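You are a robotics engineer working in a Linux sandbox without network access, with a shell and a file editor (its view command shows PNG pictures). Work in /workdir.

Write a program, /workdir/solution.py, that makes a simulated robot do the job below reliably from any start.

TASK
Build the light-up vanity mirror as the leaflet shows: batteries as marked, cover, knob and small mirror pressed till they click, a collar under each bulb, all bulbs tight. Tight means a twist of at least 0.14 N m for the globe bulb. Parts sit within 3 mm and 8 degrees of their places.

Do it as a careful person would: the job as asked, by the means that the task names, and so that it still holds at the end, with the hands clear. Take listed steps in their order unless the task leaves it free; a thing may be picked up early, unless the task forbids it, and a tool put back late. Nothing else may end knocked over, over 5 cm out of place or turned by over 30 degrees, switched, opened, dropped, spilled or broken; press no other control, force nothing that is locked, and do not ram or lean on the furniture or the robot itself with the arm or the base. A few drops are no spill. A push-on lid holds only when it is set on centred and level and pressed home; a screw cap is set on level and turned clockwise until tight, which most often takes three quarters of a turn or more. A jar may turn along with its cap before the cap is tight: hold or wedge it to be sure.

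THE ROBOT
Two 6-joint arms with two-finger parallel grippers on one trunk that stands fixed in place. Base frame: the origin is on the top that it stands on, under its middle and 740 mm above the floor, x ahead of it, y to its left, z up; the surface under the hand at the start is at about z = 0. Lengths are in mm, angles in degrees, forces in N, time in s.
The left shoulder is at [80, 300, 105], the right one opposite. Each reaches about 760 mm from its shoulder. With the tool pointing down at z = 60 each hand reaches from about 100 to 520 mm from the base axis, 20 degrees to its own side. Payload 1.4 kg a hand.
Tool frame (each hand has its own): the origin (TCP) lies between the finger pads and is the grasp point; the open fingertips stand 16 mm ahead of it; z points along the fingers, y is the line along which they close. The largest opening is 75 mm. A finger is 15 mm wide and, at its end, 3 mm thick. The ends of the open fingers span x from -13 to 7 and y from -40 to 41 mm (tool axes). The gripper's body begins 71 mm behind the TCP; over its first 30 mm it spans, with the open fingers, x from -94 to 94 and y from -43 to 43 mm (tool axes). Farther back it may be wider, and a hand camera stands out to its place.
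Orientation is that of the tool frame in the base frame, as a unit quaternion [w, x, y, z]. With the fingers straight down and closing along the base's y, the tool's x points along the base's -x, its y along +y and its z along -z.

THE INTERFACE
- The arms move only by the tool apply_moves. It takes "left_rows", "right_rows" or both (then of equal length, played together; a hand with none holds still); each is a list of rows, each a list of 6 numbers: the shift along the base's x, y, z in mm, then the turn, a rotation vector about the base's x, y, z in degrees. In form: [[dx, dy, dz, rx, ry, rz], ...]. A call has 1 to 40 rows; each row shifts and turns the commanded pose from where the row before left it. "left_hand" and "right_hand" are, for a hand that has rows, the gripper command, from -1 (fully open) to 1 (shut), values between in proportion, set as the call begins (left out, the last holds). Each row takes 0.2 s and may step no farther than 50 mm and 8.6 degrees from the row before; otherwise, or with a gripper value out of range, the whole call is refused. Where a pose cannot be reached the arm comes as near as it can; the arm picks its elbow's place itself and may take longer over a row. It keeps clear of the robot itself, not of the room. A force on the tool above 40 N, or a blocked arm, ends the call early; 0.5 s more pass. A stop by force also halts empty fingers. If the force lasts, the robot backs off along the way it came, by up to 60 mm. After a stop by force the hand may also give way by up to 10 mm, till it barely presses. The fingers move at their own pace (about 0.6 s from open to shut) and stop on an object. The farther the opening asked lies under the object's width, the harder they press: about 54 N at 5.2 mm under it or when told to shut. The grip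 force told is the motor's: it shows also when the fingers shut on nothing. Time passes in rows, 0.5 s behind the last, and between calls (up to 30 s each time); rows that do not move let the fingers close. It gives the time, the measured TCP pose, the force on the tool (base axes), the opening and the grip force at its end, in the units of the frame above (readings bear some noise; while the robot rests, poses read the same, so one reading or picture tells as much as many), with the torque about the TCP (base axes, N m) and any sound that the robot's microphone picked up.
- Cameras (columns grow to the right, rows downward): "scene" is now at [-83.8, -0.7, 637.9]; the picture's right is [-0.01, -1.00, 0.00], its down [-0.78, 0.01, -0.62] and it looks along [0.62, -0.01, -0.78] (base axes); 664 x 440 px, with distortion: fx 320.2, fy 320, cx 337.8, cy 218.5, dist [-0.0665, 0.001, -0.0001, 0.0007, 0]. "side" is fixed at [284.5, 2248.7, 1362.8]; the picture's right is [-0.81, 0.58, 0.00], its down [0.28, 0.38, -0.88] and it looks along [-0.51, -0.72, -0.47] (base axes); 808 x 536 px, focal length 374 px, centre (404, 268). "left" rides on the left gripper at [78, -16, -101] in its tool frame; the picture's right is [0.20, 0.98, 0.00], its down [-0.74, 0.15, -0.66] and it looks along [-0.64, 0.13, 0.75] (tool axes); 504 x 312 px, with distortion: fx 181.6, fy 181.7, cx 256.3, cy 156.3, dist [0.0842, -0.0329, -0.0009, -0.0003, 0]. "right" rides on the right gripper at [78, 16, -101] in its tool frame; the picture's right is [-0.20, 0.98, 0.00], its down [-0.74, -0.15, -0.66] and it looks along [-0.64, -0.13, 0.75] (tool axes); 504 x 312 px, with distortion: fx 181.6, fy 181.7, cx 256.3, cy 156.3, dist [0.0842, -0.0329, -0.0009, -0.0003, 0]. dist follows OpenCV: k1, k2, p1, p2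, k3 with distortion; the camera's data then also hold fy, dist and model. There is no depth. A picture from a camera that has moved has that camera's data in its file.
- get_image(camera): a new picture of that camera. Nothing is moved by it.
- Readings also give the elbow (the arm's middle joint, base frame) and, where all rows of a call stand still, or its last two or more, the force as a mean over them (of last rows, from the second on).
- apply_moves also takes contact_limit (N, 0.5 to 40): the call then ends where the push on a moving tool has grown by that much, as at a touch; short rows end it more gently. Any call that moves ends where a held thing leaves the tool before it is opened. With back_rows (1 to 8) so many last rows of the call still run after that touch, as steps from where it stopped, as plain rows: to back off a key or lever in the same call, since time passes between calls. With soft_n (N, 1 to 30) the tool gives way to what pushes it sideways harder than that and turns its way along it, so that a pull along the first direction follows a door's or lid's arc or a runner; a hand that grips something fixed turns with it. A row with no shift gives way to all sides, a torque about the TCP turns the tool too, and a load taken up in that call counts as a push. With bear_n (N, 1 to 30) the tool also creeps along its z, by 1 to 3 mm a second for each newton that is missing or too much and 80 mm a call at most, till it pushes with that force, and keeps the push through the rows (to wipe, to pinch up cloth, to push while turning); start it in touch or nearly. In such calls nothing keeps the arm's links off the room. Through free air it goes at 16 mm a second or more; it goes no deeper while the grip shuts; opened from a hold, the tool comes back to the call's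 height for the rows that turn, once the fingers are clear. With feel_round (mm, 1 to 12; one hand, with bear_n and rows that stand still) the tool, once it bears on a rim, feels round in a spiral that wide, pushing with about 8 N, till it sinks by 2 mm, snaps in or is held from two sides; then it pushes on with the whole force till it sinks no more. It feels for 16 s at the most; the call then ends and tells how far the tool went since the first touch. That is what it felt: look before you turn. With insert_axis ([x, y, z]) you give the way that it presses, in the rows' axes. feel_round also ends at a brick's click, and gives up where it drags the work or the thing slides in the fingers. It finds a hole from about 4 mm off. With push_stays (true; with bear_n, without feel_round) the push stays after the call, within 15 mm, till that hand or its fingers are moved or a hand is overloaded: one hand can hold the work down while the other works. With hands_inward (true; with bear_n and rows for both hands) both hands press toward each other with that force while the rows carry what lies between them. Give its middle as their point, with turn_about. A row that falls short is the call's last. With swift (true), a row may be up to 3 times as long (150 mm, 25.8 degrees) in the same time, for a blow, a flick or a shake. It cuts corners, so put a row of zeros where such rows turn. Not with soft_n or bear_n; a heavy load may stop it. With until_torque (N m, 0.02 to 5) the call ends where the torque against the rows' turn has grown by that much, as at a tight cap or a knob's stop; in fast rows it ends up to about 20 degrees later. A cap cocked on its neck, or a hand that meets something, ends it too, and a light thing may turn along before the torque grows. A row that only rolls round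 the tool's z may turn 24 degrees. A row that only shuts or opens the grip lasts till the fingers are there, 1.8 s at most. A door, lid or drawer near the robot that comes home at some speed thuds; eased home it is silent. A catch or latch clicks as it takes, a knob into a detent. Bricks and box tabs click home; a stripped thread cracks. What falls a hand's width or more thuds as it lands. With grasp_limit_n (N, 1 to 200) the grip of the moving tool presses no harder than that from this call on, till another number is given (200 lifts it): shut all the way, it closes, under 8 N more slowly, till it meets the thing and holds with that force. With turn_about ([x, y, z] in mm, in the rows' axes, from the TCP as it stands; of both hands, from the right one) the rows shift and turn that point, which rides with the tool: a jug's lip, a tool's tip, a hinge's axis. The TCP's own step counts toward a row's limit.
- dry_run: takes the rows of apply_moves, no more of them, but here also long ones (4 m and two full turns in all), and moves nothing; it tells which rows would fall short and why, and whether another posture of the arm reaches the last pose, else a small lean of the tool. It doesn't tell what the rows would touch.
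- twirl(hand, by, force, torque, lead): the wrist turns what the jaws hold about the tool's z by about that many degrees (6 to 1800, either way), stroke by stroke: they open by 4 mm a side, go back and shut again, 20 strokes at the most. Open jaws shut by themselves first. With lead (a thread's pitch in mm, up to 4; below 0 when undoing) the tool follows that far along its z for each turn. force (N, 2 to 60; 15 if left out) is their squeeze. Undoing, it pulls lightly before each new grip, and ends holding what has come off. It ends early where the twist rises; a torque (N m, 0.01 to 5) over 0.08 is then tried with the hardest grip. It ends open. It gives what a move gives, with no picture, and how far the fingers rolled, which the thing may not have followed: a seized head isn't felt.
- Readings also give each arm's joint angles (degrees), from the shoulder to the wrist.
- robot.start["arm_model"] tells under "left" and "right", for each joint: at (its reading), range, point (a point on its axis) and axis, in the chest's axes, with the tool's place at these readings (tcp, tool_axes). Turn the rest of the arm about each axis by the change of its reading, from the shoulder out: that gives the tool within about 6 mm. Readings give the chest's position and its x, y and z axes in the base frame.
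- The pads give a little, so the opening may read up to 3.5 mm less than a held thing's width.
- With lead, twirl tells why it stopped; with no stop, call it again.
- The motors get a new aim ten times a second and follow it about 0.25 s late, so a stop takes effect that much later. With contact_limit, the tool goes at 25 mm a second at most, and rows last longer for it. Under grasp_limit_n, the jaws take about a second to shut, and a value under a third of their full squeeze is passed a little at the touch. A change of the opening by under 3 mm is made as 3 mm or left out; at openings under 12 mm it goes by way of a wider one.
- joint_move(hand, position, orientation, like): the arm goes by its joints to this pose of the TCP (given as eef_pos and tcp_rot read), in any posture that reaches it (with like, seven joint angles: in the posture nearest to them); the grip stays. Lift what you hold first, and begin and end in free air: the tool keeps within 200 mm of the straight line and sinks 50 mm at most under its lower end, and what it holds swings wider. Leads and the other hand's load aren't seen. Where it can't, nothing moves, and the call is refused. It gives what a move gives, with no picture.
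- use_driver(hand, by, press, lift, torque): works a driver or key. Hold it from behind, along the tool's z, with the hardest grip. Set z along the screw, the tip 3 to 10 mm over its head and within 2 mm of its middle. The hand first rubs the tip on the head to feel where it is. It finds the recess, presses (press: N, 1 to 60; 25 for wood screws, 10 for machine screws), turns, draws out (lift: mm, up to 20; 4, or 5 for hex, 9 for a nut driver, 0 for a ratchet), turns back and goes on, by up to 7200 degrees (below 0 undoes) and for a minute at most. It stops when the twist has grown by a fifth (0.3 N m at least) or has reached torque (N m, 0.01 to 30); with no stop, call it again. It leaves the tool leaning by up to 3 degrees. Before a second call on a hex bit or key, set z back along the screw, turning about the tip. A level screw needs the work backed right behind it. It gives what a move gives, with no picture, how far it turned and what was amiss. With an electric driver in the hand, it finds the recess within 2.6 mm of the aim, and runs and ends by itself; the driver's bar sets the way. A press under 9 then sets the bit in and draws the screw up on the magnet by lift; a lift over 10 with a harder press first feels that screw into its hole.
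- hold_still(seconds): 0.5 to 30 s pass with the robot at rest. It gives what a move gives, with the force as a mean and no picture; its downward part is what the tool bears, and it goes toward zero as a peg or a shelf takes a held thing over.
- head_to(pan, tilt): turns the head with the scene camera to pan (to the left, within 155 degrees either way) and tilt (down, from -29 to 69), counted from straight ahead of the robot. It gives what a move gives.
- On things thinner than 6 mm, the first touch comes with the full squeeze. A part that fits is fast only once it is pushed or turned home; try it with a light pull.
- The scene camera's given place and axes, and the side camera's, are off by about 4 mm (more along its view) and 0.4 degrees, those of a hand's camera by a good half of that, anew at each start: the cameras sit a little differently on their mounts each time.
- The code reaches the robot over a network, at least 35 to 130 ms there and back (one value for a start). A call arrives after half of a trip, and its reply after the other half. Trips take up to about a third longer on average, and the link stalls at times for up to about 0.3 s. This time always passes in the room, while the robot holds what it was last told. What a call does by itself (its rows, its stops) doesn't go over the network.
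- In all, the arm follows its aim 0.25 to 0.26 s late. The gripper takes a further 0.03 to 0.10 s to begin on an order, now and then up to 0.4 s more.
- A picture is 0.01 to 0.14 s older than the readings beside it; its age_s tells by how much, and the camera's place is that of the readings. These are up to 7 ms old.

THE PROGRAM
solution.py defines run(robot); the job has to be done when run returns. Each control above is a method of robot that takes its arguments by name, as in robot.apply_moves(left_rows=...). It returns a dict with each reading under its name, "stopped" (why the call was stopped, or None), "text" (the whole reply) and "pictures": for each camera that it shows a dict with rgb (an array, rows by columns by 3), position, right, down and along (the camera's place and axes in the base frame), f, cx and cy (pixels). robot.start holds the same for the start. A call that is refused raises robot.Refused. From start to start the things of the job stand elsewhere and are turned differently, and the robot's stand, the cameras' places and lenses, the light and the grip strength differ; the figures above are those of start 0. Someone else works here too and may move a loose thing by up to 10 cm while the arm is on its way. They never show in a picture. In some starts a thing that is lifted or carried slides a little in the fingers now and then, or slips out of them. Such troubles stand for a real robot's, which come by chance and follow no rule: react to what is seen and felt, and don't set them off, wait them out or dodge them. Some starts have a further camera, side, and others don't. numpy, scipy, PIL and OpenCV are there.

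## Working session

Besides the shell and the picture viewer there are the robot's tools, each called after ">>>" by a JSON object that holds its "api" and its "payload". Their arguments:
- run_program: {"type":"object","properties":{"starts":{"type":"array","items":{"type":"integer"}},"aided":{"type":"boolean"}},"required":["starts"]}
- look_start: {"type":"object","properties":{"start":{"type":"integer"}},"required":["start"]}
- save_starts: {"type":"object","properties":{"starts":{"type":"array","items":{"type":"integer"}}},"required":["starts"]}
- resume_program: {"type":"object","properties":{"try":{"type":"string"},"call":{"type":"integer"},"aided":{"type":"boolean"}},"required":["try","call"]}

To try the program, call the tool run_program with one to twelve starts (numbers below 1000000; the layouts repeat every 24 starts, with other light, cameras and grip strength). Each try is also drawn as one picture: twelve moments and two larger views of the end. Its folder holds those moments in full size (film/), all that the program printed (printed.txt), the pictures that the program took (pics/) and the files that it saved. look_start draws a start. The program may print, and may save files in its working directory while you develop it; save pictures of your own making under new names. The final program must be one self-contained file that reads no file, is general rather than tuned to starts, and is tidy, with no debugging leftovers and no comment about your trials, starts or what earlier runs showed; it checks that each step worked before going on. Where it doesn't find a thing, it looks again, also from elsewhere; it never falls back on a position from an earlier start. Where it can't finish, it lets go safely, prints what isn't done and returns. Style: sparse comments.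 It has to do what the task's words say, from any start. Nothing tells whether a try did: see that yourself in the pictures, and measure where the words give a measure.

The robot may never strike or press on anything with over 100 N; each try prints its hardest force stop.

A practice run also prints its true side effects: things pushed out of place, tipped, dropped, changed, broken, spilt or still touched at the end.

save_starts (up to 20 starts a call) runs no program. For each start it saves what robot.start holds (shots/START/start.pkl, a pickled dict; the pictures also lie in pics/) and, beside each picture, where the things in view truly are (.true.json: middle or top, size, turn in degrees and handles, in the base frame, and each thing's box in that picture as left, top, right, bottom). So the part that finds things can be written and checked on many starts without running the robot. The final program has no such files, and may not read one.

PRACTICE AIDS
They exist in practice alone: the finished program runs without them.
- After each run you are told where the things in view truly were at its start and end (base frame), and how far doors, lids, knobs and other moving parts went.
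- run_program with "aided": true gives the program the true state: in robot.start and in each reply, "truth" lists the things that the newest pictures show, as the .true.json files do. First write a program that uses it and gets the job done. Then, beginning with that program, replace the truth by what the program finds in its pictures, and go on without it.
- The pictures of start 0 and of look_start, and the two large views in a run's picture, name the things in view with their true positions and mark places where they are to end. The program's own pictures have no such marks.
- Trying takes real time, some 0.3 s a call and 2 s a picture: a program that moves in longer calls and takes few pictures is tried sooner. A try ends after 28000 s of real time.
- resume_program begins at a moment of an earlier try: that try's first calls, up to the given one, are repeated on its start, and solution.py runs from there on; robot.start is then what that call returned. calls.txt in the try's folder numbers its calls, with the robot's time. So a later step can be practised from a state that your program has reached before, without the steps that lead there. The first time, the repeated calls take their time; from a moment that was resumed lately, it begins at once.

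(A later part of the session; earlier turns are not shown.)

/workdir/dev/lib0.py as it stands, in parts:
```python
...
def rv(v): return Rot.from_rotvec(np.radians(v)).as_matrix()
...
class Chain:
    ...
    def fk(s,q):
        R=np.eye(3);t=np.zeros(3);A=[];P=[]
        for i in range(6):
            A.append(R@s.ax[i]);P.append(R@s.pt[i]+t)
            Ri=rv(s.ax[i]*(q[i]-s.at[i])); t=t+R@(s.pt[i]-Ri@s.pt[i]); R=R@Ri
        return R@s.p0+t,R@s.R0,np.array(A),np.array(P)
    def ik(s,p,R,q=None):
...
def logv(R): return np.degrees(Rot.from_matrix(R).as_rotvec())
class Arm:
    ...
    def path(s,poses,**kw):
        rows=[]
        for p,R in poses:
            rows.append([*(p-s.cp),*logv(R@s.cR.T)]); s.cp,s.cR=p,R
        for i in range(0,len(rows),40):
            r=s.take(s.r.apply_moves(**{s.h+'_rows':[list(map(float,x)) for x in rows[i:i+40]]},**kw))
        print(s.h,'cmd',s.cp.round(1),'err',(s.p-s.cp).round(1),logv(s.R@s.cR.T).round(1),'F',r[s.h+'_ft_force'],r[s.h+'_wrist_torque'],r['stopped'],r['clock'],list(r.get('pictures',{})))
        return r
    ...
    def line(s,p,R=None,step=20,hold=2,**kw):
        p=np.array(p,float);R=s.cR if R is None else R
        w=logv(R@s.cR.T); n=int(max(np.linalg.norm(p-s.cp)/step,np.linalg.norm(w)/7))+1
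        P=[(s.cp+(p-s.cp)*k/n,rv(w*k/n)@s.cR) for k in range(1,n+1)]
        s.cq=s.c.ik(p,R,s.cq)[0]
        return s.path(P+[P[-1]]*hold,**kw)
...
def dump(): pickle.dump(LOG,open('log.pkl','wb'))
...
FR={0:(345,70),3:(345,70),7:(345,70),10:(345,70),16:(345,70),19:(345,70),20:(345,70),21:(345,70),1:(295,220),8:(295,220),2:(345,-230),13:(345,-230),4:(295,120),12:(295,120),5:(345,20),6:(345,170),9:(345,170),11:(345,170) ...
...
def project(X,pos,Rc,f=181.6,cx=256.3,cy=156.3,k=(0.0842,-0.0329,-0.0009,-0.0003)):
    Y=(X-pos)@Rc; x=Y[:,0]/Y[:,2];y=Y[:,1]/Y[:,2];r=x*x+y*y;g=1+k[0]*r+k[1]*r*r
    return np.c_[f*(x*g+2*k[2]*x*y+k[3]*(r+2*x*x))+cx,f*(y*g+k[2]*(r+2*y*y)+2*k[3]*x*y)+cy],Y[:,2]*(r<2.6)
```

View /workdir/v/a.png

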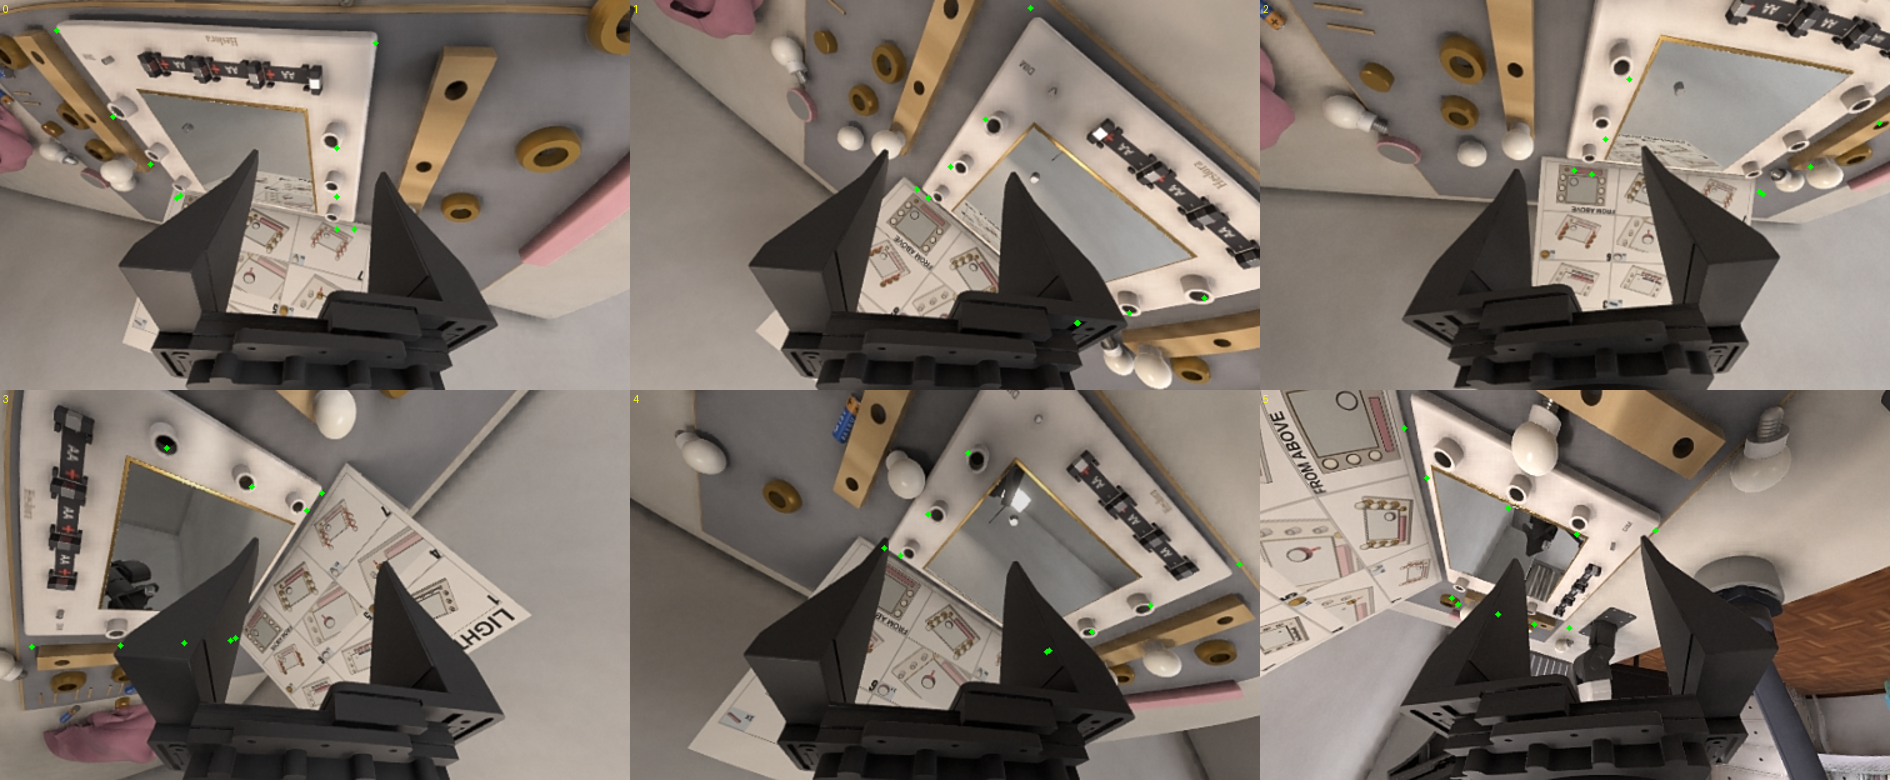

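```bash
cd /workdir; cat > dev/ov.py <<'E'
import sys;sys.path.insert(0,'dev')
from lib0 import *
from scipy.optimize import least_squares
L=pickle.load(open('runs/004_start0/log.pkl','rb'))
P=L[0]['r']['pictures']['left']; Rc=np.array([P['right'],P['down'],P['along']]).T
uv=np.array([[307,109],[526,92],[540,381],[328,392]])/1.7
X=np.array([[131,-170,28],[-131,-170,28],[-131,170,28],[131,170,28.]])+[345,70,0]
def f(x): return np.r_[(project(X,P['position']+x[:3],rv(x[3:])@Rc)[0]-uv+.3).ravel()[[0,1,2,3,6,7]],x[:3]*.1]
o=least_squares(f,np.zeros(6)); print(o.x,o.fun)
x=o.x;pos=P['position']+x[:3];Rc=rv(x[3:])@Rc
g=np.mgrid[150:-150:-.333,190:-190:-.333]; W=np.c_[g[0].ravel()+345,g[1].ravel()+70,np.full(g[0].size,28)]
u=project(W,pos,Rc)[0].reshape(*g[0].shape,2).astype(np.float32)
im=cv2.remap(P['rgb'],u,None,cv2.INTER_CUBIC)
for v in range(-140,141,20): cv2.line(im,(0,int((150-v)*3)),(12,int((150-v)*3)),(0,255,0)); cv2.putText(im,str(v),(14,int((150-v)*3)+4),0,.4,(0,255,0))
for v in range(-180,181,20): cv2.line(im,(int((190-v)*3),0),(int((190-v)*3),12),(0,255,0)); cv2.putText(im,str(v),(int((190-v)*3)-10,24),0,.4,(0,255,0))
cv2.imwrite('v/a.png',im[...,::-1]); print(pos-[345,70,0])
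E
python3 dev/ov.py
```

```text
[ 0.30866699  4.2288961   7.45234008 -0.11118151 -0.55067235  0.27291949] [-3.11235316e-01  1.44204273e-01  3.34986377e-01 -4.95721606e-05
 -3.17066012e-02 -4.83060359e-02  3.08666987e-02  4.22889610e-01
  7.45234008e-01]
[-17.19133301  25.6288961  405.55234008]
```

View /workdir/v/a.png

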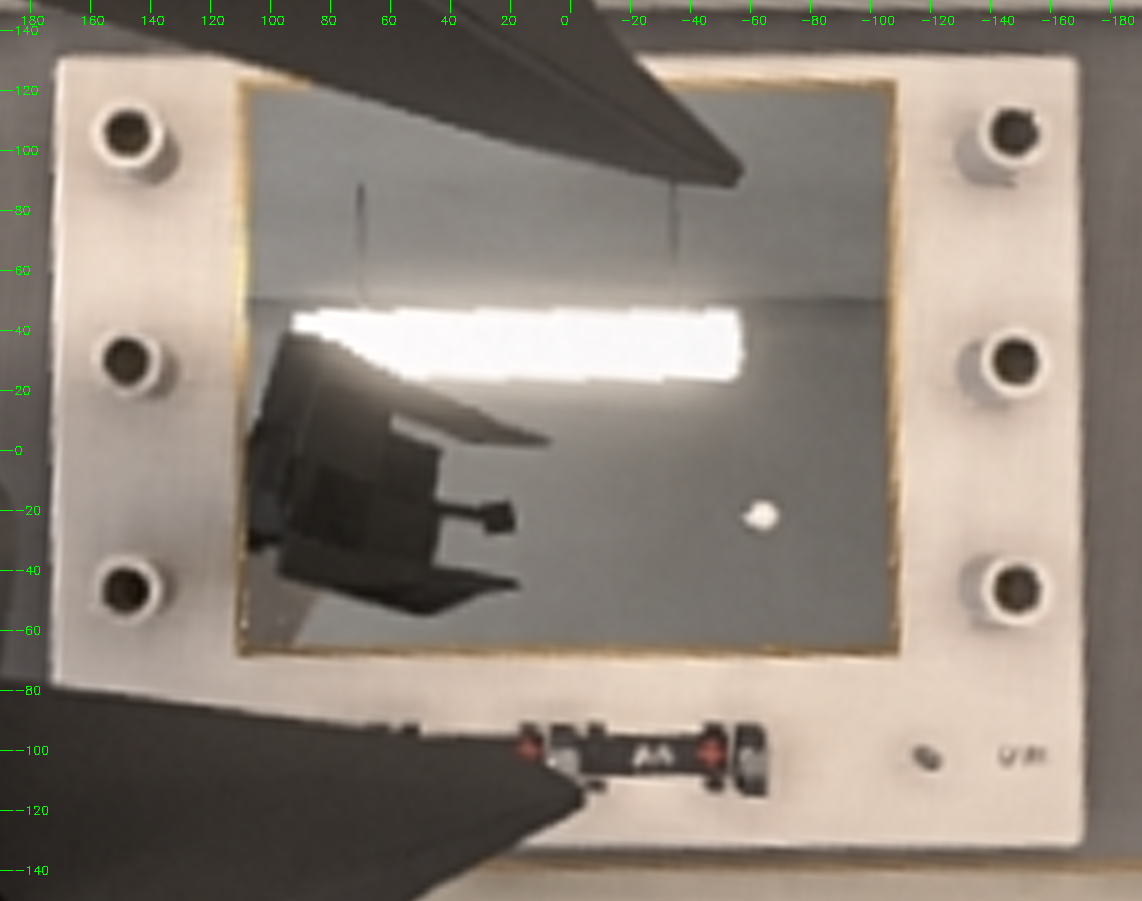

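```bash
cd /workdir; cat > dev/vis0.py <<'E'
from lib0 import *
from scipy.optimize import least_squares
GM={'left':[[(203,116),(209,118),(205,160),(187,250),(255,250),(260,230),(293,230),(293,180),(301,134),(310,134),(345,180),(380,215),(402,258),(365,285),(362,312),(120,312),(118,270),(92,210),(108,186),(175,150)]]}
def gmask(h):
    m=np.ones((312,504),np.uint8); p=np.array(GM['left'][0])
    if h=='right': p=np.c_[512-p[:,0],p[:,1]]
    cv2.fillPoly(m,[p.astype(np.int32)],0); return cv2.erode(m,np.ones((7,7),np.uint8))
class V:
    def __init__(s,P,h):
        s.rgb=P['rgb'];s.pos=np.array(P['position']);Rc=np.array([P['right'],P['down'],P['along']]).T
        u,_,vt=np.linalg.svd(Rc);s.Rc=u@vt;s.h=h;s.mask=gmask(h)
        f=cv2.GaussianBlur(s.rgb.astype(np.float32),(0,0),.6); s.f=f
        s.ch={'L':f.mean(2)/100,'gold':3*np.log((f[...,0]+12)/(f[...,2]+12))}
def samp(img,uv):
    sh=uv.shape[:-1]; u=uv.reshape(-1,sh[-1],2).astype(np.float32)
    return cv2.remap(img,u,None,cv2.INTER_LINEAR,borderValue=0).reshape(sh+img.shape[2:])
def ring(c,r,n=16):
    a=np.arange(n)*2*np.pi/n; N=np.c_[np.cos(a),np.sin(a),0*a]; return np.array(c)+r*N,N
def seg(a,b,N,n):
    return np.linspace(a,b,n),np.tile(np.array(N,float),(n,1))
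G0=dict(sx0=-45,sx1=27,sx2=99,sy=140,sr=7.2,sz=50,gx0=-67.5,gx1=121.5,gy=108.5,gz=28,hx0=-108,hx1=-94,hz=29,ex=131,ey=170,ez=27)
def model(g):
    E=[]
    for x in (g['sx0'],g['sx1'],g['sx2']):
        for y in (-g['sy'],g['sy']): E.append((*ring([x,y,g['sz']],g['sr'],14),'L',1))
    for x in (g['gx0'],g['gx1']): E.append((*seg([x,-100,g['gz']],[x,100,g['gz']],[1,0,0],24),'gold',0))
    for y in (-g['gy'],g['gy']): E.append((*seg([-60,y,g['gz']],[115,y,g['gz']],[0,1,0],22),'gold',0))
    for y in (-26,35,96):
        E.append((*seg([g['hx0'],y-10,g['hz']],[g['hx0'],y+10,g['hz']],[-1,0,0],4),'L',1))
        E.append((*seg([g['hx1'],y-10,g['hz']],[g['hx1'],y+10,g['hz']],[1,0,0],4),'L',1))
    for s in (-1,1):
        E.append((*seg([s*g['ex'],-160,g['ez']],[s*g['ex'],160,g['ez']],[s,0,0],24),'L',-1))
        E.append((*seg([-120,s*g['ey'],g['ez']],[120,s*g['ey'],g['ez']],[0,s,0],20),'L',-1))
    X=np.vstack([e[0] for e in E]);N=np.vstack([e[1] for e in E])
    return X,N,np.concatenate([[e[2]]*len(e[0]) for e in E]),np.concatenate([[e[3]]*len(e[0]) for e in E])
def measure(v,pos,Rc,M,reach):
    X,N,C,S=M
    uv,z=project(X,pos,Rc); T=np.cross(N,[0,0,1.])
    t=project(X+T,pos,Rc)[0]-uv; n=np.c_[-t[:,1],t[:,0]]; n/=np.linalg.norm(n,axis=1)[:,None]
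    n*=np.sign(((project(X+N,pos,Rc)[0]-uv)*n).sum(1))[:,None]
    k=np.arange(-reach-2,reach+2.01,.5); U=uv[:,None]+k[None,:,None]*n[:,None]
    ok=(z>20)&(samp(v.mask.astype(np.float32),U).min(1)>.99)
    ok&=~((S==-1)&(((pos-X)*N).sum(1)>-10))
    pr=np.where((C=='L')[:,None],samp(v.ch['L'],U),samp(v.ch['gold'],U))
    d=np.where((S==0)[:,None],pr[:,4:-4]-np.maximum(pr[:,:-8],pr[:,8:])*.5-(pr[:,:-8]+pr[:,8:])*.25,S[:,None]*(pr[:,5:-3]-pr[:,3:-5]))
    kk=k[4:-4]; i=np.clip((d*np.exp(-.5*(kk/reach)**2)).argmax(1),1,len(kk)-2); j=np.arange(len(X))
    a,b,c=d[j,i-1],d[j,i],d[j,i+1]
    ok&=(b>.1)&(b>=a)&(b>=c)
    o=kk[i]+.25*(a-c)/np.minimum(a-2*b+c,-1e-6)
    return uv+o[:,None]*n,n,ok
def probes(g):
    D=[[x,y,50] for x in (-45,27,99) for y in (-140,140)]*3+[[-101,y,30] for y in range(-60,135,10)]
    W=[[x,y,28] for x in (-75,-9,63,122) for y in (-160,-140,-120,120,140,160)]+[[x,y,28] for x in (-122,-80) for y in range(-160,161,20)]
    W+=[[x+a,y+b,50] for x in (-45,27,99) for y in (-140,140) for a,b in((10,0),(-10,0),(0,10),(0,-10))]
    O=[[x,y,15] for x in range(-120,121,30) for y in (-182,182)]+[[x,y,28] for x in (-55,0,55) for y in (-100,100)]
    return np.array(D+W+O,float),np.r_[np.full(len(D),-1.5),np.full(len(W),1.),np.full(len(O),-.3)]
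def coarse(v,pos,Rc):
    X,w=probes(G0); L=np.log(cv2.GaussianBlur(v.ch['L'],(0,0),1.)+.2); best=(-9,)
    a=np.arange(-8,8.1,.6)
    W=np.stack(np.meshgrid(a,a,np.arange(-6,6.1,2)),-1).reshape(-1,3)
    Rs=Rc@Rot.from_rotvec(np.radians(W)).as_matrix()
    Y=np.einsum('nk,mkj->mnj',X-pos,Rs).reshape(-1,3); uv,z=project(Y,np.zeros(3),np.eye(3))
    uv=uv.reshape(len(W),-1,2); m=(samp(v.mask.astype(np.float32),uv)>.99)*(z.reshape(len(W),-1)>20); val=samp(L,uv)
    n=m.sum(1,keepdims=True)+1e-6; a=(val-(val*m).sum(1,keepdims=True)/n)*m; b=(w-(w*m).sum(1,keepdims=True)/n)*m
    sc=(a*b).sum(1)/np.sqrt((a*a).sum(1)*(b*b).sum(1)+1e-9)
    i=sc.argmax(); return Rs[i],sc[i]
def refine(v,pos,Rc,M,reaches=(6,4,3,2,2)):
    p0=pos.copy()
    for r in reaches:
        m,n,ok=measure(v,pos,Rc,M,r)
        f=lambda x: np.r_[((project(M[0][ok],pos+x[:3],rv(x[3:])@Rc)[0]-m[ok])*n[ok]).sum(1),(pos+x[:3]-p0)*.03]
        o=least_squares(f,np.zeros(6),loss='cauchy',f_scale=r/6); pos=pos+o.x[:3];Rc=rv(o.x[3:])@Rc
    return pos,Rc,(m,n,ok),o.fun[:-3]
E
cat > dev/ba.py <<'E'
import sys;sys.path.insert(0,'dev')
from vis0 import *
np.set_printoptions(precision=2,suppress=True,linewidth=200)
D=[];g=dict(G0)
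for s in (0,4,5,21):
    for e in pickle.load(open(f'runs/006_start{s}/log.pkl','rb')):
        if e['tag']!='cal': continue
        v=V(e['r']['pictures'][e['h']],e['h']); F=np.array([*FR[s],0]); Rc,sc=coarse(v,v.pos-F,v.Rc)
        D.append(dict(s=s,e=e,v=v,pos=v.pos-F,Rc=Rc,sc=sc,F=F))
keys=[k for k in g if k not in('ez','sz')]
for it in range(4):
    M=model(g); JJ=0;Jr=0
    for d in D:
        d['pos'],d['Rc'],(m,n,ok),r=refine(d['v'],d['pos'],d['Rc'],M,(6,4,3,2,2) if it==0 else (2,2)); d['n']=(abs(r)<.7).sum(); d['rms']=np.median(abs(r))
        if d['n']<80: continue
        res=lambda X,x=np.zeros(6): ((project(X[ok],d['pos']+x[:3],rv(x[3:])@d['Rc'])[0]-m[ok])*n[ok]).sum(1)
        r=res(M[0]); w=1/np.sqrt(1+(r/.4)**2)
        Jp=np.array([res(M[0],e*.01)-r for e in np.eye(6)]).T*100*w[:,None]
        Jg=np.array([res(model({**g,k:g[k]+.01})[0])-r for k in keys]).T*100*w[:,None]
        Jg=Jg-Jp@np.linalg.lstsq(Jp,Jg,rcond=None)[0]; JJ=JJ+Jg.T@Jg; Jr=Jr+Jg.T@(r*w)
    pri=np.diag([1e5 if k in('sy','sx1') else .01 for k in keys])
    dx=-np.linalg.solve(JJ+pri,Jr)
    for k,x in zip(keys,dx): g[k]+=x
    print({k:round(float(x),2) for k,x in g.items()},np.median([d['rms'] for d in D]),sum(d['n']>=80 for d in D))
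print([(round(float(d['sc']),2),int(d['n'])) for d in D if d['n']<80])
pickle.dump((g,[{k:x for k,x in d.items()} for d in D]),open('dev/ba.pkl','wb'))
E
time python3 dev/ba.py
```

```text
{'sx0': -45.17, 'sx1': 27.0, 'sx2': 98.81, 'sy': 140.0, 'sr': 7.19, 'sz': 50.0, 'gx0': -67.32, 'gx1': 121.28, 'gy': 108.29, 'gz': 29.89, 'hx0': -108.12, 'hx1': -94.23, 'hz': 29.9, 'ex': 132.06, 'ey': 171.61, 'ez': 27.0} 0.23838978358777918 98
{'sx0': -45.32, 'sx1': 27.0, 'sx2': 98.73, 'sy': 140.0, 'sr': 7.18, 'sz': 50.0, 'gx0': -67.24, 'gx1': 121.08, 'gy': 108.13, 'gz': 31.04, 'hx0': -108.28, 'hx1': -94.41, 'hz': 30.24, 'ex': 132.55, 'ey': 172.3, 'ez': 27.0} 0.2125372363856288 105
{'sx0': -45.4, 'sx1': 27.0, 'sx2': 98.7, 'sy': 140.0, 'sr': 7.19, 'sz': 50.0, 'gx0': -67.25, 'gx1': 121.03, 'gy': 108.06, 'gz': 31.53, 'hx0': -108.37, 'hx1': -94.49, 'hz': 30.46, 'ex': 132.78, 'ey': 172.53, 'ez': 27.0} 0.1593298276886901 107
{'sx0': -45.43, 'sx1': 27.0, 'sx2': 98.69, 'sy': 140.0, 'sr': 7.2, 'sz': 50.0, 'gx0': -67.25, 'gx1': 121.0, 'gy': 108.04, 'gz': 31.75, 'hx0': -108.4, 'hx1': -94.52, 'hz': 30.57, 'ex': 132.86, 'ey': 172.61, 'ez': 27.0} 0.13636873272056632 107
[(0.7, 64), (0.78, 39), (0.74, 51), (0.76, 63), (0.82, 78)]
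real	0m22.870s
user	0m30.097s
sys	0m2.210s
```

```bash
cd /workdir; sed -i "s/G0=dict(.*/G0=dict(sx0=-45,sx1=27,sx2=99,sy=140,sr=7.2,sz=50,gx0=-67.3,gx1=121,gy=108,gz=32,hx0=-108,hx1=-94,hz=31,ex=131,ey=170,ez=29.5)/" dev/vis0.py; sed -i "s/not in('ez','sz')/not in('sz',)/; s/if k in('sy','sx1')/if k in('sy',)/" dev/ba.py; python3 dev/ba.py | tail -2; cat > dev/err.py <<'E'
import sys;sys.path.insert(0,'dev')
from vis0 import *
np.set_printoptions(precision=1,suppress=True,linewidth=200)
g,D=pickle.load(open('dev/ba.pkl','rb'))
for d in D:
    if d['s']!=0 or d['n']<100: continue
    v=d['v'];e=d['e'];dR=d['Rc']@v.Rc.T
    tcp=d['pos']+d['F']+dR@(e['p']-v.pos)
    print(e['h'][0],d['n'],e['q'],'tcp err',tcp-e['p'],'rot',logv(dR),'tool',e['R'].T@logv(dR))
E
python3 dev/err.py
```

```text
{'sx0': -45.44, 'sx1': 26.6, 'sx2': 98.63, 'sy': 140.0, 'sr': 7.16, 'sz': 50.0, 'gx0': -67.13, 'gx1': 120.95, 'gy': 107.93, 'gz': 32.1, 'hx0': -108.15, 'hx1': -94.33, 'hz': 30.91, 'ex': 131.72, 'ey': 171.24, 'ez': 29.15} 0.12292454441468072 110
[(0.78, 40), (0.74, 53)]
l 170 [  9.3 -15.3 110.3  75.3  75.7  -2.9] tcp err [-3.6  3.3  6.1] rot [-0.1 -1.9  0.5] tool [-0.4 -1.9  0. ]
l 112 [ 10.  -17.8 100.4  73.9  94.5 -52.3] tcp err [-5.4  4.   9.4] rot [-0.6 -2.   0.4] tool [-1.6 -1.3 -0.6]
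l 156 [  0.   -2.3  85.7  75.1  76.2 -75. ] tcp err [-2.8  4.8  9.8] rot [-0.2 -1.8  0.2] tool [-1.8 -0.5  0.2]
l 126 [ -5.2   3.5  95.3  67.2  78.  -55.6] tcp err [-2.6  5.3  8. ] rot [ 0.  -2.   0.1] tool [-1.6 -1.2  0.2]
l 167 [  6.4  -8.2  96.6  75.2  58.3 -91.2] tcp err [-1.6  6.5  8. ] rot [-0.4 -1.6  0.6] tool [-1.7  0.   0.3]
l 191 [ 19.5 -15.5  96.9  83.8  71.6 -68.2] tcp err [-3.6  4.1  6.8] rot [-0.8 -2.   0.4] tool [-2.  -0.8  0.3]
l 200 [46.3 -4.3 89.3 82.8 81.5 -6.7] tcp err [-5.8 -0.1  5.4] rot [-1.3 -1.7  0.4] tool [-0.6 -2.1  0. ]
l 189 [32.8  0.3 83.  80.6 71.3 27. ] tcp err [-5.9 -0.2  6.9] rot [-0.6 -1.7  0.1] tool [ 0.4 -1.7  0.6]
l 175 [ 51.  -13.1  99.8  61.7  81.1  18. ] tcp err [-6.9 -1.1  7.8] rot [-1.  -1.   0.6] tool [ 0.  -1.5 -0.1]
l 179 [ 59.   15.4  77.8  72.3 105.4  57.5] tcp err [-6.4 -5.5  5.9] rot [-1.1 -0.8  0.5] tool [ 0.8 -0.8 -0.8]
l 149 [ 64.8 -12.6 115.1  56.4 108.9 108.6] tcp err [-7.8 -4.8  8.3] rot [-1.2 -0.2  0.4] tool [ 0.8  0.4 -0.8]
l 164 [ 10.2 -19.4 112.5  67.9  60.5  51.2] tcp err [-5.9  1.8  6.5] rot [-0.  -1.8  0.2] tool [ 1.  -1.2  0.8]
l 171 [24.8 37.4 54.9 82.2 59.8 61.5] tcp err [ 0.2 -0.2  5.4] rot [-0.1 -1.   0.3] tool [ 0.7 -0.8  0.2]
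r 108 [ 23.7 -27.6 125.4  59.7  87.8  -5.8] tcp err [-6.3  1.4 10.8] rot [ 0.9 -4.1 -0.5] tool [ 1.3 -4.   0. ]
r 164 [ 46.2 -13.  107.6  50.7  95.8 -31.5] tcp err [-12.1   5.6  14.1] rot [ 1.9 -3.1 -0.5] tool [ 2.8 -2.4  0.2]
r 158 [ 37.3   9.   88.9  56.9 103.5 -53.2] tcp err [-9.   7.4 12.5] rot [ 1.4 -3.1 -0.1] tool [ 3.1 -1.4  0.6]
r 142 [ 38.6  -9.4  92.6  73.1 101.3 -24.6] tcp err [-10.3   6.6  12.8] rot [ 1.7 -3.6 -0.4] tool [ 2.5 -3.   0.8]
r 165 [41.4 -0.5 90.4 74.9 99.6 17.7] tcp err [-7.8  8.4  9.9] rot [ 1.7 -3.6 -0.4] tool [ 0.  -4.   0.7]
r 159 [ 62.5  10.6  84.5  78.4 113.9  28.7] tcp err [-13.7  13.9   5.4] rot [ 2.5 -2.8 -0.2] tool [-0.4 -3.4  1.5]
r 172 [ 60.1  -1.7  84.8  67.6  96.  102.1] tcp err [-16.6  12.1  13.1] rot [ 1.9 -3.4 -0.3] tool [-3.7 -1.1 -0.3]
r 108 [ 13.2  -3.8 108.5  85.7  61.2  27.3] tcp err [-3.2 -2.7  1.6] rot [ 0.1 -4.5  0.1] tool [-1.  -3.8 -2. ]
r 152 [ -7.1   8.3  84.7  81.8  60.8 -36.6] tcp err [-4.6 -8.2  8.4] rot [-0.9 -3.9 -0.1] tool [ 2.4 -2.5 -1.9]
r 143 [  4.8  20.6  75.4  63.5  58.6 -64.5] tcp err [-3.4 -5.9 11.2] rot [-0.3 -3.5 -0.5] tool [ 3.1 -0.7 -1.6]
r 121 [ 16.1  18.   73.7  62.6  75.2 -67.1] tcp err [-3.6 -1.3 13. ] rot [ 0.3 -3.3 -0.5] tool [ 3.3 -0.6 -0.7]
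r 164 [ 37.    4.3  87.5  53.4  84.  -98.7] tcp err [-8.4  3.5 15.1] rot [ 1.2 -2.8 -0.5] tool [ 2.8  1.3 -0.3]
r 161 [ 44.1 -28.9 109.1  72.4 101.7 -72.2] tcp err [-14.7   5.3  15.1] rot [ 1.9 -3.4 -0.4] tool [ 3.9 -0.1  0.7]
r 103 [  -5.9   -4.8   90.3   85.7   56.3 -105.9] tcp err [ -6.1 -10.6  13. ] rot [-1.1 -3.8  0.2] tool [ 2.8  1.5 -2.4]
```

```bash
cd /workdir; sed -i "s/G0=dict(.*/G0=dict(sx0=-45,sx1=27,sx2=99,sy=140,sr=7.2,sz=50,gx0=-66.7,gx1=121.3,gy=108,gz=32,hx0=-107.8,hx1=-94,hz=31,ex=131.6,ey=171.2,ez=29.2)/" dev/vis0.py; cat > dev/err.py <<'E'
import sys;sys.path.insert(0,'dev')
from vis0 import *
np.set_printoptions(precision=2,suppress=True,linewidth=200)
g,D=pickle.load(open('dev/ba.pkl','rb')); M=model(G0)
D=[d for d in D if d['n']>=100]
for d in D:
    d['pos'],d['Rc'],(m,n,ok),r=refine(d['v'],d['pos'],d['Rc'],M,(2,2))
    res=lambda x: ((project(M[0][ok],d['pos']+x[:3],rv(x[3:])@d['Rc'])[0]-m[ok])*n[ok]).sum(1)
    r=res(np.zeros(6)); w=1/np.sqrt(1+(r/.4)**2)
    J=np.array([res(e*.01)-r for e in np.eye(6)]).T*100*w[:,None]
    d['C']=np.linalg.inv(J.T@J/.6**2); d['v'].f=d['v'].ch=None
pickle.dump(D,open('dev/ba2.pkl','wb'))
print(np.median([np.sqrt(np.diag(d['C'])) for d in D],0))
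E
python3 dev/err.py; cat > dev/err2.py <<'E'
import sys;sys.path.insert(0,'dev')
from vis0 import *
np.set_printoptions(precision=2,suppress=True,linewidth=200)
D=pickle.load(open('dev/ba2.pkl','rb'))
def grav(c,q):
    p,R,A,P=c.fk(q)
    com=[(P[1]+P[2])/2,(P[2]+P[3])/2,(P[3]+P[4])/2,P[5],p+R@[-40,0,-95]]; ms=[1.47,.98,.47,.4,.75]
    return np.array([sum(m*9.81e-3*np.cross(x-P[i],[0,0,-1])@A[i] for k,(m,x) in enumerate(zip(ms,com)) if k+1>=i) for i in range(6)]),A,P,p
for mode in ('off','off+he','off+he+sag','off+he+sag+sgn','off+he+sag+sgn+base'):
  print(mode);allr=[]
  for s in (0,4,5,21):
    st=pickle.load(open(f'shots/{s}/start.pkl','rb'))
    for h in ('left','right'):
        c=Chain(st['arm_model'][h],np.array([0,0,105.])); rows=[];ys=[];raw=[]
        for d in D:
            if d['s']!=s or d['e']['h']!=h: continue
            e=d['e'];v=d['v'];tau,A,P,p=grav(c,e['q'])
            J=np.vstack([np.cross(A,v.pos-P).T*np.pi/180,A.T])
            y=np.r_[d['pos']+d['F']-v.pos,logv(d['Rc']@v.Rc.T)]
            HE=np.kron(np.eye(2),e['R'])
            cols=[J*1.5]
            if 'he' in mode: cols.append(HE*[1.5,1.5,1.5,.25,.25,.25])
            if 'sag' in mode: cols.append(J*tau*[.2,.2,.2,1,1,1])
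            if 'sgn' in mode: cols.append(J*np.tanh(tau/.05)*.5)
            if 'base' in mode: cols.append(np.eye(6)*[3,3,3,.3,.3,.3])
            B=np.hstack(cols); W=np.linalg.inv(np.linalg.cholesky(d['C']+np.diag([.3,.3,.3,.05,.05,.05])**2))
            rows.append(W@B);ys.append(W@y);raw.append((B,y,e['p']-v.pos))
        A_=np.vstack(rows);y=np.concatenate(ys);x=np.linalg.solve(A_.T@A_+np.eye(A_.shape[1]),A_.T@y)
        R_=np.array([yy-B@x for B,yy,_ in raw]); 
        print(s,h[0],'chi',np.sqrt(np.mean((y-A_@x)**2)).round(2),'res',R_.std(0),x if mode=='off+he+sag' else '')
E
python3 dev/err2.py
```

```text
[0.73 0.62 0.72 0.11 0.15 0.08]
off
0 l chi 5.71 res [2.72 4.52 2.19 0.28 0.33 0.15] 
0 r chi 7.68 res [3.46 8.43 4.01 0.35 0.41 0.15] 
4 l chi 3.48 res [2.47 2.43 1.91 0.25 0.3  0.19] 
4 r chi 4.96 res [2.56 2.92 2.51 0.2  0.32 0.17] 
5 l chi 4.73 res [2.27 2.12 2.49 0.64 0.33 0.15] 
5 r chi 4.43 res [1.63 2.77 1.98 0.3  0.28 0.3 ] 
21 l chi 3.04 res [1.74 2.36 1.67 0.22 0.26 0.15] 
21 r chi 4.3 res [2.53 2.37 1.74 0.24 0.49 0.15] 
off+he
0 l chi 3.05 res [1.97 1.92 2.25 0.12 0.29 0.16] 
0 r chi 4.63 res [3.48 3.56 3.41 0.41 0.47 0.13] 
4 l chi 2.85 res [2.26 1.82 2.14 0.19 0.25 0.19] 
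4 r chi 3.56 res [1.97 2.19 2.74 0.22 0.34 0.16] 
5 l chi 4.59 res [2.03 2.23 2.45 0.64 0.26 0.14] 
5 r chi 3.71 res [1.24 2.69 1.87 0.23 0.28 0.29] 
21 l chi 2.13 res [1.76 1.58 1.53 0.23 0.2  0.15] 
21 r chi 3.81 res [2.94 2.3  2.02 0.24 0.46 0.16] 
off+he+sag
0 l chi 2.46 res [1.29 2.25 1.51 0.17 0.16 0.17] [ 0.15 -1.06  0.36 -1.04 -0.09  0.34  3.01 -0.65 -4.33 -0.96 -1.1   0.07  0.    0.62  0.22  0.33  0.9   0.85]
0 r chi 4.28 res [2.92 4.26 2.95 0.41 0.44 0.14] [  0.89  -1.83   3.06  -3.29   0.48   0.71   1.47   1.26 -10.24   0.76   0.13  -0.19   0.     0.76  -1.27   0.38   0.1    1.62]
4 l chi 2.51 res [1.85 1.59 1.51 0.13 0.28 0.19] [-0.34 -0.64  0.48 -0.21 -0.74  0.69  0.93 -0.41 -2.91 -0.4  -0.01 -0.1   0.    0.45 -0.37 -0.36  0.16  1.13]
4 r chi 3.11 res [1.8  2.47 1.99 0.18 0.32 0.15] [ 0.75 -0.84 -1.79 -1.05  0.35 -1.14 -0.24  1.94 -3.05  0.45 -0.17 -1.2   0.    0.51  2.5  -0.22  0.33  0.49]
5 l chi 3.82 res [2.12 2.49 2.18 0.63 0.38 0.16] [-0.2   1.89 -5.28  2.88  0.97 -0.39  0.31  0.66  0.59  0.65 -0.69 -0.05  0.   -0.57  4.5  -1.03  0.44  2.05]
5 r chi 2.97 res [1.36 2.46 1.39 0.31 0.28 0.3 ] [-1.06  1.87 -2.22  2.07 -0.31 -1.74  1.63  0.26 -0.21 -0.64 -0.12 -0.12  0.   -0.63  1.3   0.46 -0.93 -0.35]
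21 l chi 1.81 res [1.35 1.28 1.13 0.17 0.15 0.15] [ 0.12 -0.43 -0.52  0.62  0.63  1.87  1.33 -0.1   1.99 -0.16  0.49 -0.32  0.    0.38  0.2  -0.06  0.78  1.14]
21 r chi 3.44 res [2.52 2.57 1.6  0.26 0.36 0.17] [ 0.99 -0.87  0.63 -1.06  1.2  -0.68 -2.55  0.39 -1.51  0.47  0.91 -0.68  0.    0.49 -0.55  0.18  0.65  0.35]
off+he+sag+sgn
0 l chi 2.41 res [1.29 2.28 1.46 0.19 0.17 0.15] 
0 r chi 4.16 res [2.9  4.23 2.92 0.42 0.41 0.17] 
4 l chi 2.47 res [1.91 1.62 1.56 0.13 0.28 0.19] 
4 r chi 3.09 res [1.79 2.46 1.98 0.19 0.3  0.15] 
5 l chi 3.78 res [2.12 2.51 2.21 0.63 0.37 0.17] 
5 r chi 2.85 res [1.35 2.45 1.31 0.28 0.29 0.28] 
21 l chi 1.66 res [1.41 1.28 1.08 0.17 0.16 0.15] 
21 r chi 3.4 res [2.5  2.53 1.62 0.28 0.37 0.17] 
off+he+sag+sgn+base
0 l chi 1.47 res [1.63 0.91 1.21 0.1  0.22 0.14] 
0 r chi 1.87 res [1.83 1.33 2.01 0.16 0.25 0.14] 
4 l chi 1.6 res [1.49 1.13 1.15 0.12 0.24 0.19] 
4 r chi 1.57 res [1.23 1.01 1.8  0.17 0.11 0.15] 
5 l chi 2.93 res [1.42 2.03 2.28 0.54 0.23 0.16] 
5 r chi 1.54 res [1.28 0.78 1.2  0.16 0.24 0.2 ] 
21 l chi 1.41 res [1.31 1.18 1.09 0.17 0.18 0.15] 
21 r chi 1.68 res [1.41 0.81 0.69 0.14 0.17 0.15] 
```

```bash
cd /workdir; cat > dev/err2.py <<'E'
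import sys;sys.path.insert(0,'dev')
from vis0 import *
np.set_printoptions(precision=2,suppress=True,linewidth=220)
D=pickle.load(open('dev/ba2.pkl','rb'))
def grav(c,q):
    p,R,A,P=c.fk(q)
    com=[(P[1]+P[2])/2,(P[2]+P[3])/2,(P[3]+P[4])/2,P[5],p+R@[-40,0,-95]]; ms=[1.47,.98,.47,.4,.75]
    return np.array([sum(m*9.81e-3*np.cross(x-P[i],[0,0,-1])@A[i] for k,(m,x) in enumerate(zip(ms,com)) if k+1>=i) for i in range(6)]),A,P,p
for mode in sys.argv[1:]:
  print(mode);allr=[];ev=0
  for s in (0,4,5,21):
    st=pickle.load(open(f'shots/{s}/start.pkl','rb'))
    for h in ('left','right'):
        c=Chain(st['arm_model'][h],np.array([0,0,105.])); rows=[];ys=[];raw=[]
        for d in D:
            if d['s']!=s or d['e']['h']!=h: continue
            e=d['e'];v=d['v'];tau,A,P,p=grav(c,e['q'])
            J=np.vstack([np.cross(A,v.pos-P).T*np.pi/180,A.T])
            y=np.r_[d['pos']+d['F']-v.pos,logv(d['Rc']@v.Rc.T)]
            if abs(y[3:]).max()>7: continue
            HE=np.kron(np.eye(2),e['R'])
            T={'off':J*1.5,'he':HE*[1.5,1.5,1.5,.25,.25,.25],'sag':(J*tau*[.2,.2,.2,1,1,1])[:,1:],'sgn':(J*np.tanh(tau/.05)*.5)[:,1:],'bt':np.eye(6)[:,:3]*10,'br':np.vstack([np.cross(np.eye(3),v.pos-P[0]).T*np.pi/180,np.eye(3)])[:,:2]*.5,
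               'tt':HE[:,:3]*10,'len':np.vstack([np.array([P[2]-P[1],P[3]-P[2],p-P[3]]).T*.005,np.zeros((3,3))]),'gain':J*(e['q']-c.at)*.01,
               'sin':np.hstack([J*np.sin(np.radians(e['q'])),J*np.cos(np.radians(e['q']))])*.5,
               'err':J*(c.ik(e['cp'],e['cR'],e['q'])[0]-e['q'])*.5, 'serr':J*np.sign(c.ik(e['cp'],e['cR'],e['q'])[0]-e['q'])*.2}
            B=np.hstack([T[k] for k in mode.split('+')]); W=np.linalg.inv(np.linalg.cholesky(d['C']+np.diag([.3,.3,.3,.05,.05,.05])**2))
            rows.append(W@B);ys.append(W@y);raw.append((B,y,e['p']-v.pos))
        w=np.ones(len(rows))
        for it in range(5):
            A_=np.vstack([r*k for r,k in zip(rows,w)]);y=np.concatenate([r*k for r,k in zip(ys,w)]);H=A_.T@A_+np.eye(A_.shape[1]);x=np.linalg.solve(H,A_.T@y)
            chi=np.array([np.mean((yy-r@x)**2) for r,yy in zip(rows,ys)]); w=1/np.sqrt(1+(chi/8)**2)
        ev+=np.log(1+chi/8).sum()*48+x@x+np.linalg.slogdet(H)[1]
        R_=np.array([yy-B@x for B,yy,_ in raw]); 
        if mode==sys.argv[-1]: print(s,h[0],'chi',np.sqrt(np.median(chi)).round(2),'res',np.median(abs(R_),0)*1.5,x)
  print('   -2logev',ev.round())
E
python3 dev/err2.py off+he+sag+bt off+he+sag+tt off+he+sag+bt+br off+he+sag+bt+len off+he+sag+bt+gain off+he+sag+bt+sin off+he+sag+bt+sgn off+he+sag+bt+err off+he+sag+bt+serr off+he+bt off+he+sag+bt+tt off+he+sag+bt
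```

```text
off+he+sag+bt
0 l chi 1.37 res [1.42 0.95 1.6  0.1  0.12 0.21] [-0.05  0.08 -0.39 -1.15 -0.13  0.19  1.58 -0.62 -0.86 -1.3  -0.67  0.11  0.05  0.3   0.43  0.83  0.57 -0.81  0.33  0.5 ]
0 r chi 1.81 res [2.03 1.07 1.95 0.22 0.34 0.23] [-0.05  0.59 -1.79 -1.89  0.57 -0.05  0.37 -0.1  -2.54 -0.17 -1.21  0.03 -0.03  0.97  0.28 -0.18  0.22 -2.04 -0.1   0.09]
4 l chi 1.48 res [1.85 0.96 0.96 0.15 0.27 0.27] [-0.49  0.06  0.72 -0.9  -0.71  0.59  0.47 -0.19 -0.22 -0.66 -0.18 -0.01  0.14 -0.63  0.01  0.17  1.03 -0.58  0.15  0.68]
4 r chi 1.65 res [1.14 0.89 1.44 0.2  0.21 0.14] [-0.08  0.35 -2.2  -0.65  0.16 -1.94 -0.11  0.89 -1.43  0.62 -0.49 -0.65  0.18  1.47 -0.21  0.21  1.45 -1.18  0.05  0.06]
5 l chi 2.11 res [2.42 1.18 2.75 0.33 0.41 0.21] [ 0.11  0.08  0.11  0.98  0.92 -0.08  1.27 -0.34 -0.15  0.09 -1.1   0.09  0.15  1.07 -0.25  0.48  1.39  0.81 -0.1   0.82]
5 r chi 1.77 res [1.49 1.44 0.9  0.28 0.27 0.34] [-0.46 -0.27  0.18  1.45 -0.47 -1.19  1.26 -0.24 -0.46 -0.68  0.55 -0.02  0.19  0.51  1.07  0.55 -0.43  1.12  0.25  0.24]
21 l chi 1.34 res [0.92 1.1  0.68 0.23 0.14 0.22] [ 0.14  0.02 -0.6   0.49  0.62  1.88  0.75 -0.28  2.22 -0.24  0.57 -0.26  0.25 -0.08  0.02  0.77  0.32 -0.25  0.26  0.04]
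21 r chi 1.59 res [1.3  0.88 0.61 0.15 0.24 0.25] [ 0.13  0.22 -1.5  -0.74  1.26 -1.51 -2.23 -0.68 -0.22 -0.12 -0.12 -0.16  0.18  0.73  0.32  0.68 -0.28 -1.22  0.33 -0.03]
   -2logev 2690.0
off+he+sag+tt
   -2logev 4390.0
off+he+sag+bt+br
   -2logev 2297.0
off+he+sag+bt+len
   -2logev 2469.0
off+he+sag+bt+gain
   -2logev 2502.0
off+he+sag+bt+sin
   -2logev 2469.0
off+he+sag+bt+sgn
   -2logev 2637.0
off+he+sag+bt+err
   -2logev 2510.0
off+he+sag+bt+serr
   -2logev 2507.0
off+he+bt
   -2logev 2775.0
off+he+sag+bt+tt
   -2logev 2744.0
off+he+sag+bt
0 l chi 1.37 res [1.42 0.95 1.6  0.1  0.12 0.21] [-0.05  0.08 -0.39 -1.15 -0.13  0.19  1.58 -0.62 -0.86 -1.3  -0.67  0.11  0.05  0.3   0.43  0.83  0.57 -0.81  0.33  0.5 ]
0 r chi 1.81 res [2.03 1.07 1.95 0.22 0.34 0.23] [-0.05  0.59 -1.79 -1.89  0.57 -0.05  0.37 -0.1  -2.54 -0.17 -1.21  0.03 -0.03  0.97  0.28 -0.18  0.22 -2.04 -0.1   0.09]
4 l chi 1.48 res [1.85 0.96 0.96 0.15 0.27 0.27] [-0.49  0.06  0.72 -0.9  -0.71  0.59  0.47 -0.19 -0.22 -0.66 -0.18 -0.01  0.14 -0.63  0.01  0.17  1.03 -0.58  0.15  0.68]
4 r chi 1.65 res [1.14 0.89 1.44 0.2  0.21 0.14] [-0.08  0.35 -2.2  -0.65  0.16 -1.94 -0.11  0.89 -1.43  0.62 -0.49 -0.65  0.18  1.47 -0.21  0.21  1.45 -1.18  0.05  0.06]
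5 l chi 2.11 res [2.42 1.18 2.75 0.33 0.41 0.21] [ 0.11  0.08  0.11  0.98  0.92 -0.08  1.27 -0.34 -0.15  0.09 -1.1   0.09  0.15  1.07 -0.25  0.48  1.39  0.81 -0.1   0.82]
5 r chi 1.77 res [1.49 1.44 0.9  0.28 0.27 0.34] [-0.46 -0.27  0.18  1.45 -0.47 -1.19  1.26 -0.24 -0.46 -0.68  0.55 -0.02  0.19  0.51  1.07  0.55 -0.43  1.12  0.25  0.24]
21 l chi 1.34 res [0.92 1.1  0.68 0.23 0.14 0.22] [ 0.14  0.02 -0.6   0.49  0.62  1.88  0.75 -0.28  2.22 -0.24  0.57 -0.26  0.25 -0.08  0.02  0.77  0.32 -0.25  0.26  0.04]
21 r chi 1.59 res [1.3  0.88 0.61 0.15 0.24 0.25] [ 0.13  0.22 -1.5  -0.74  1.26 -1.51 -2.23 -0.68 -0.22 -0.12 -0.12 -0.16  0.18  0.73  0.32  0.68 -0.28 -1.22  0.33 -0.03]
   -2logev 2690.0
```

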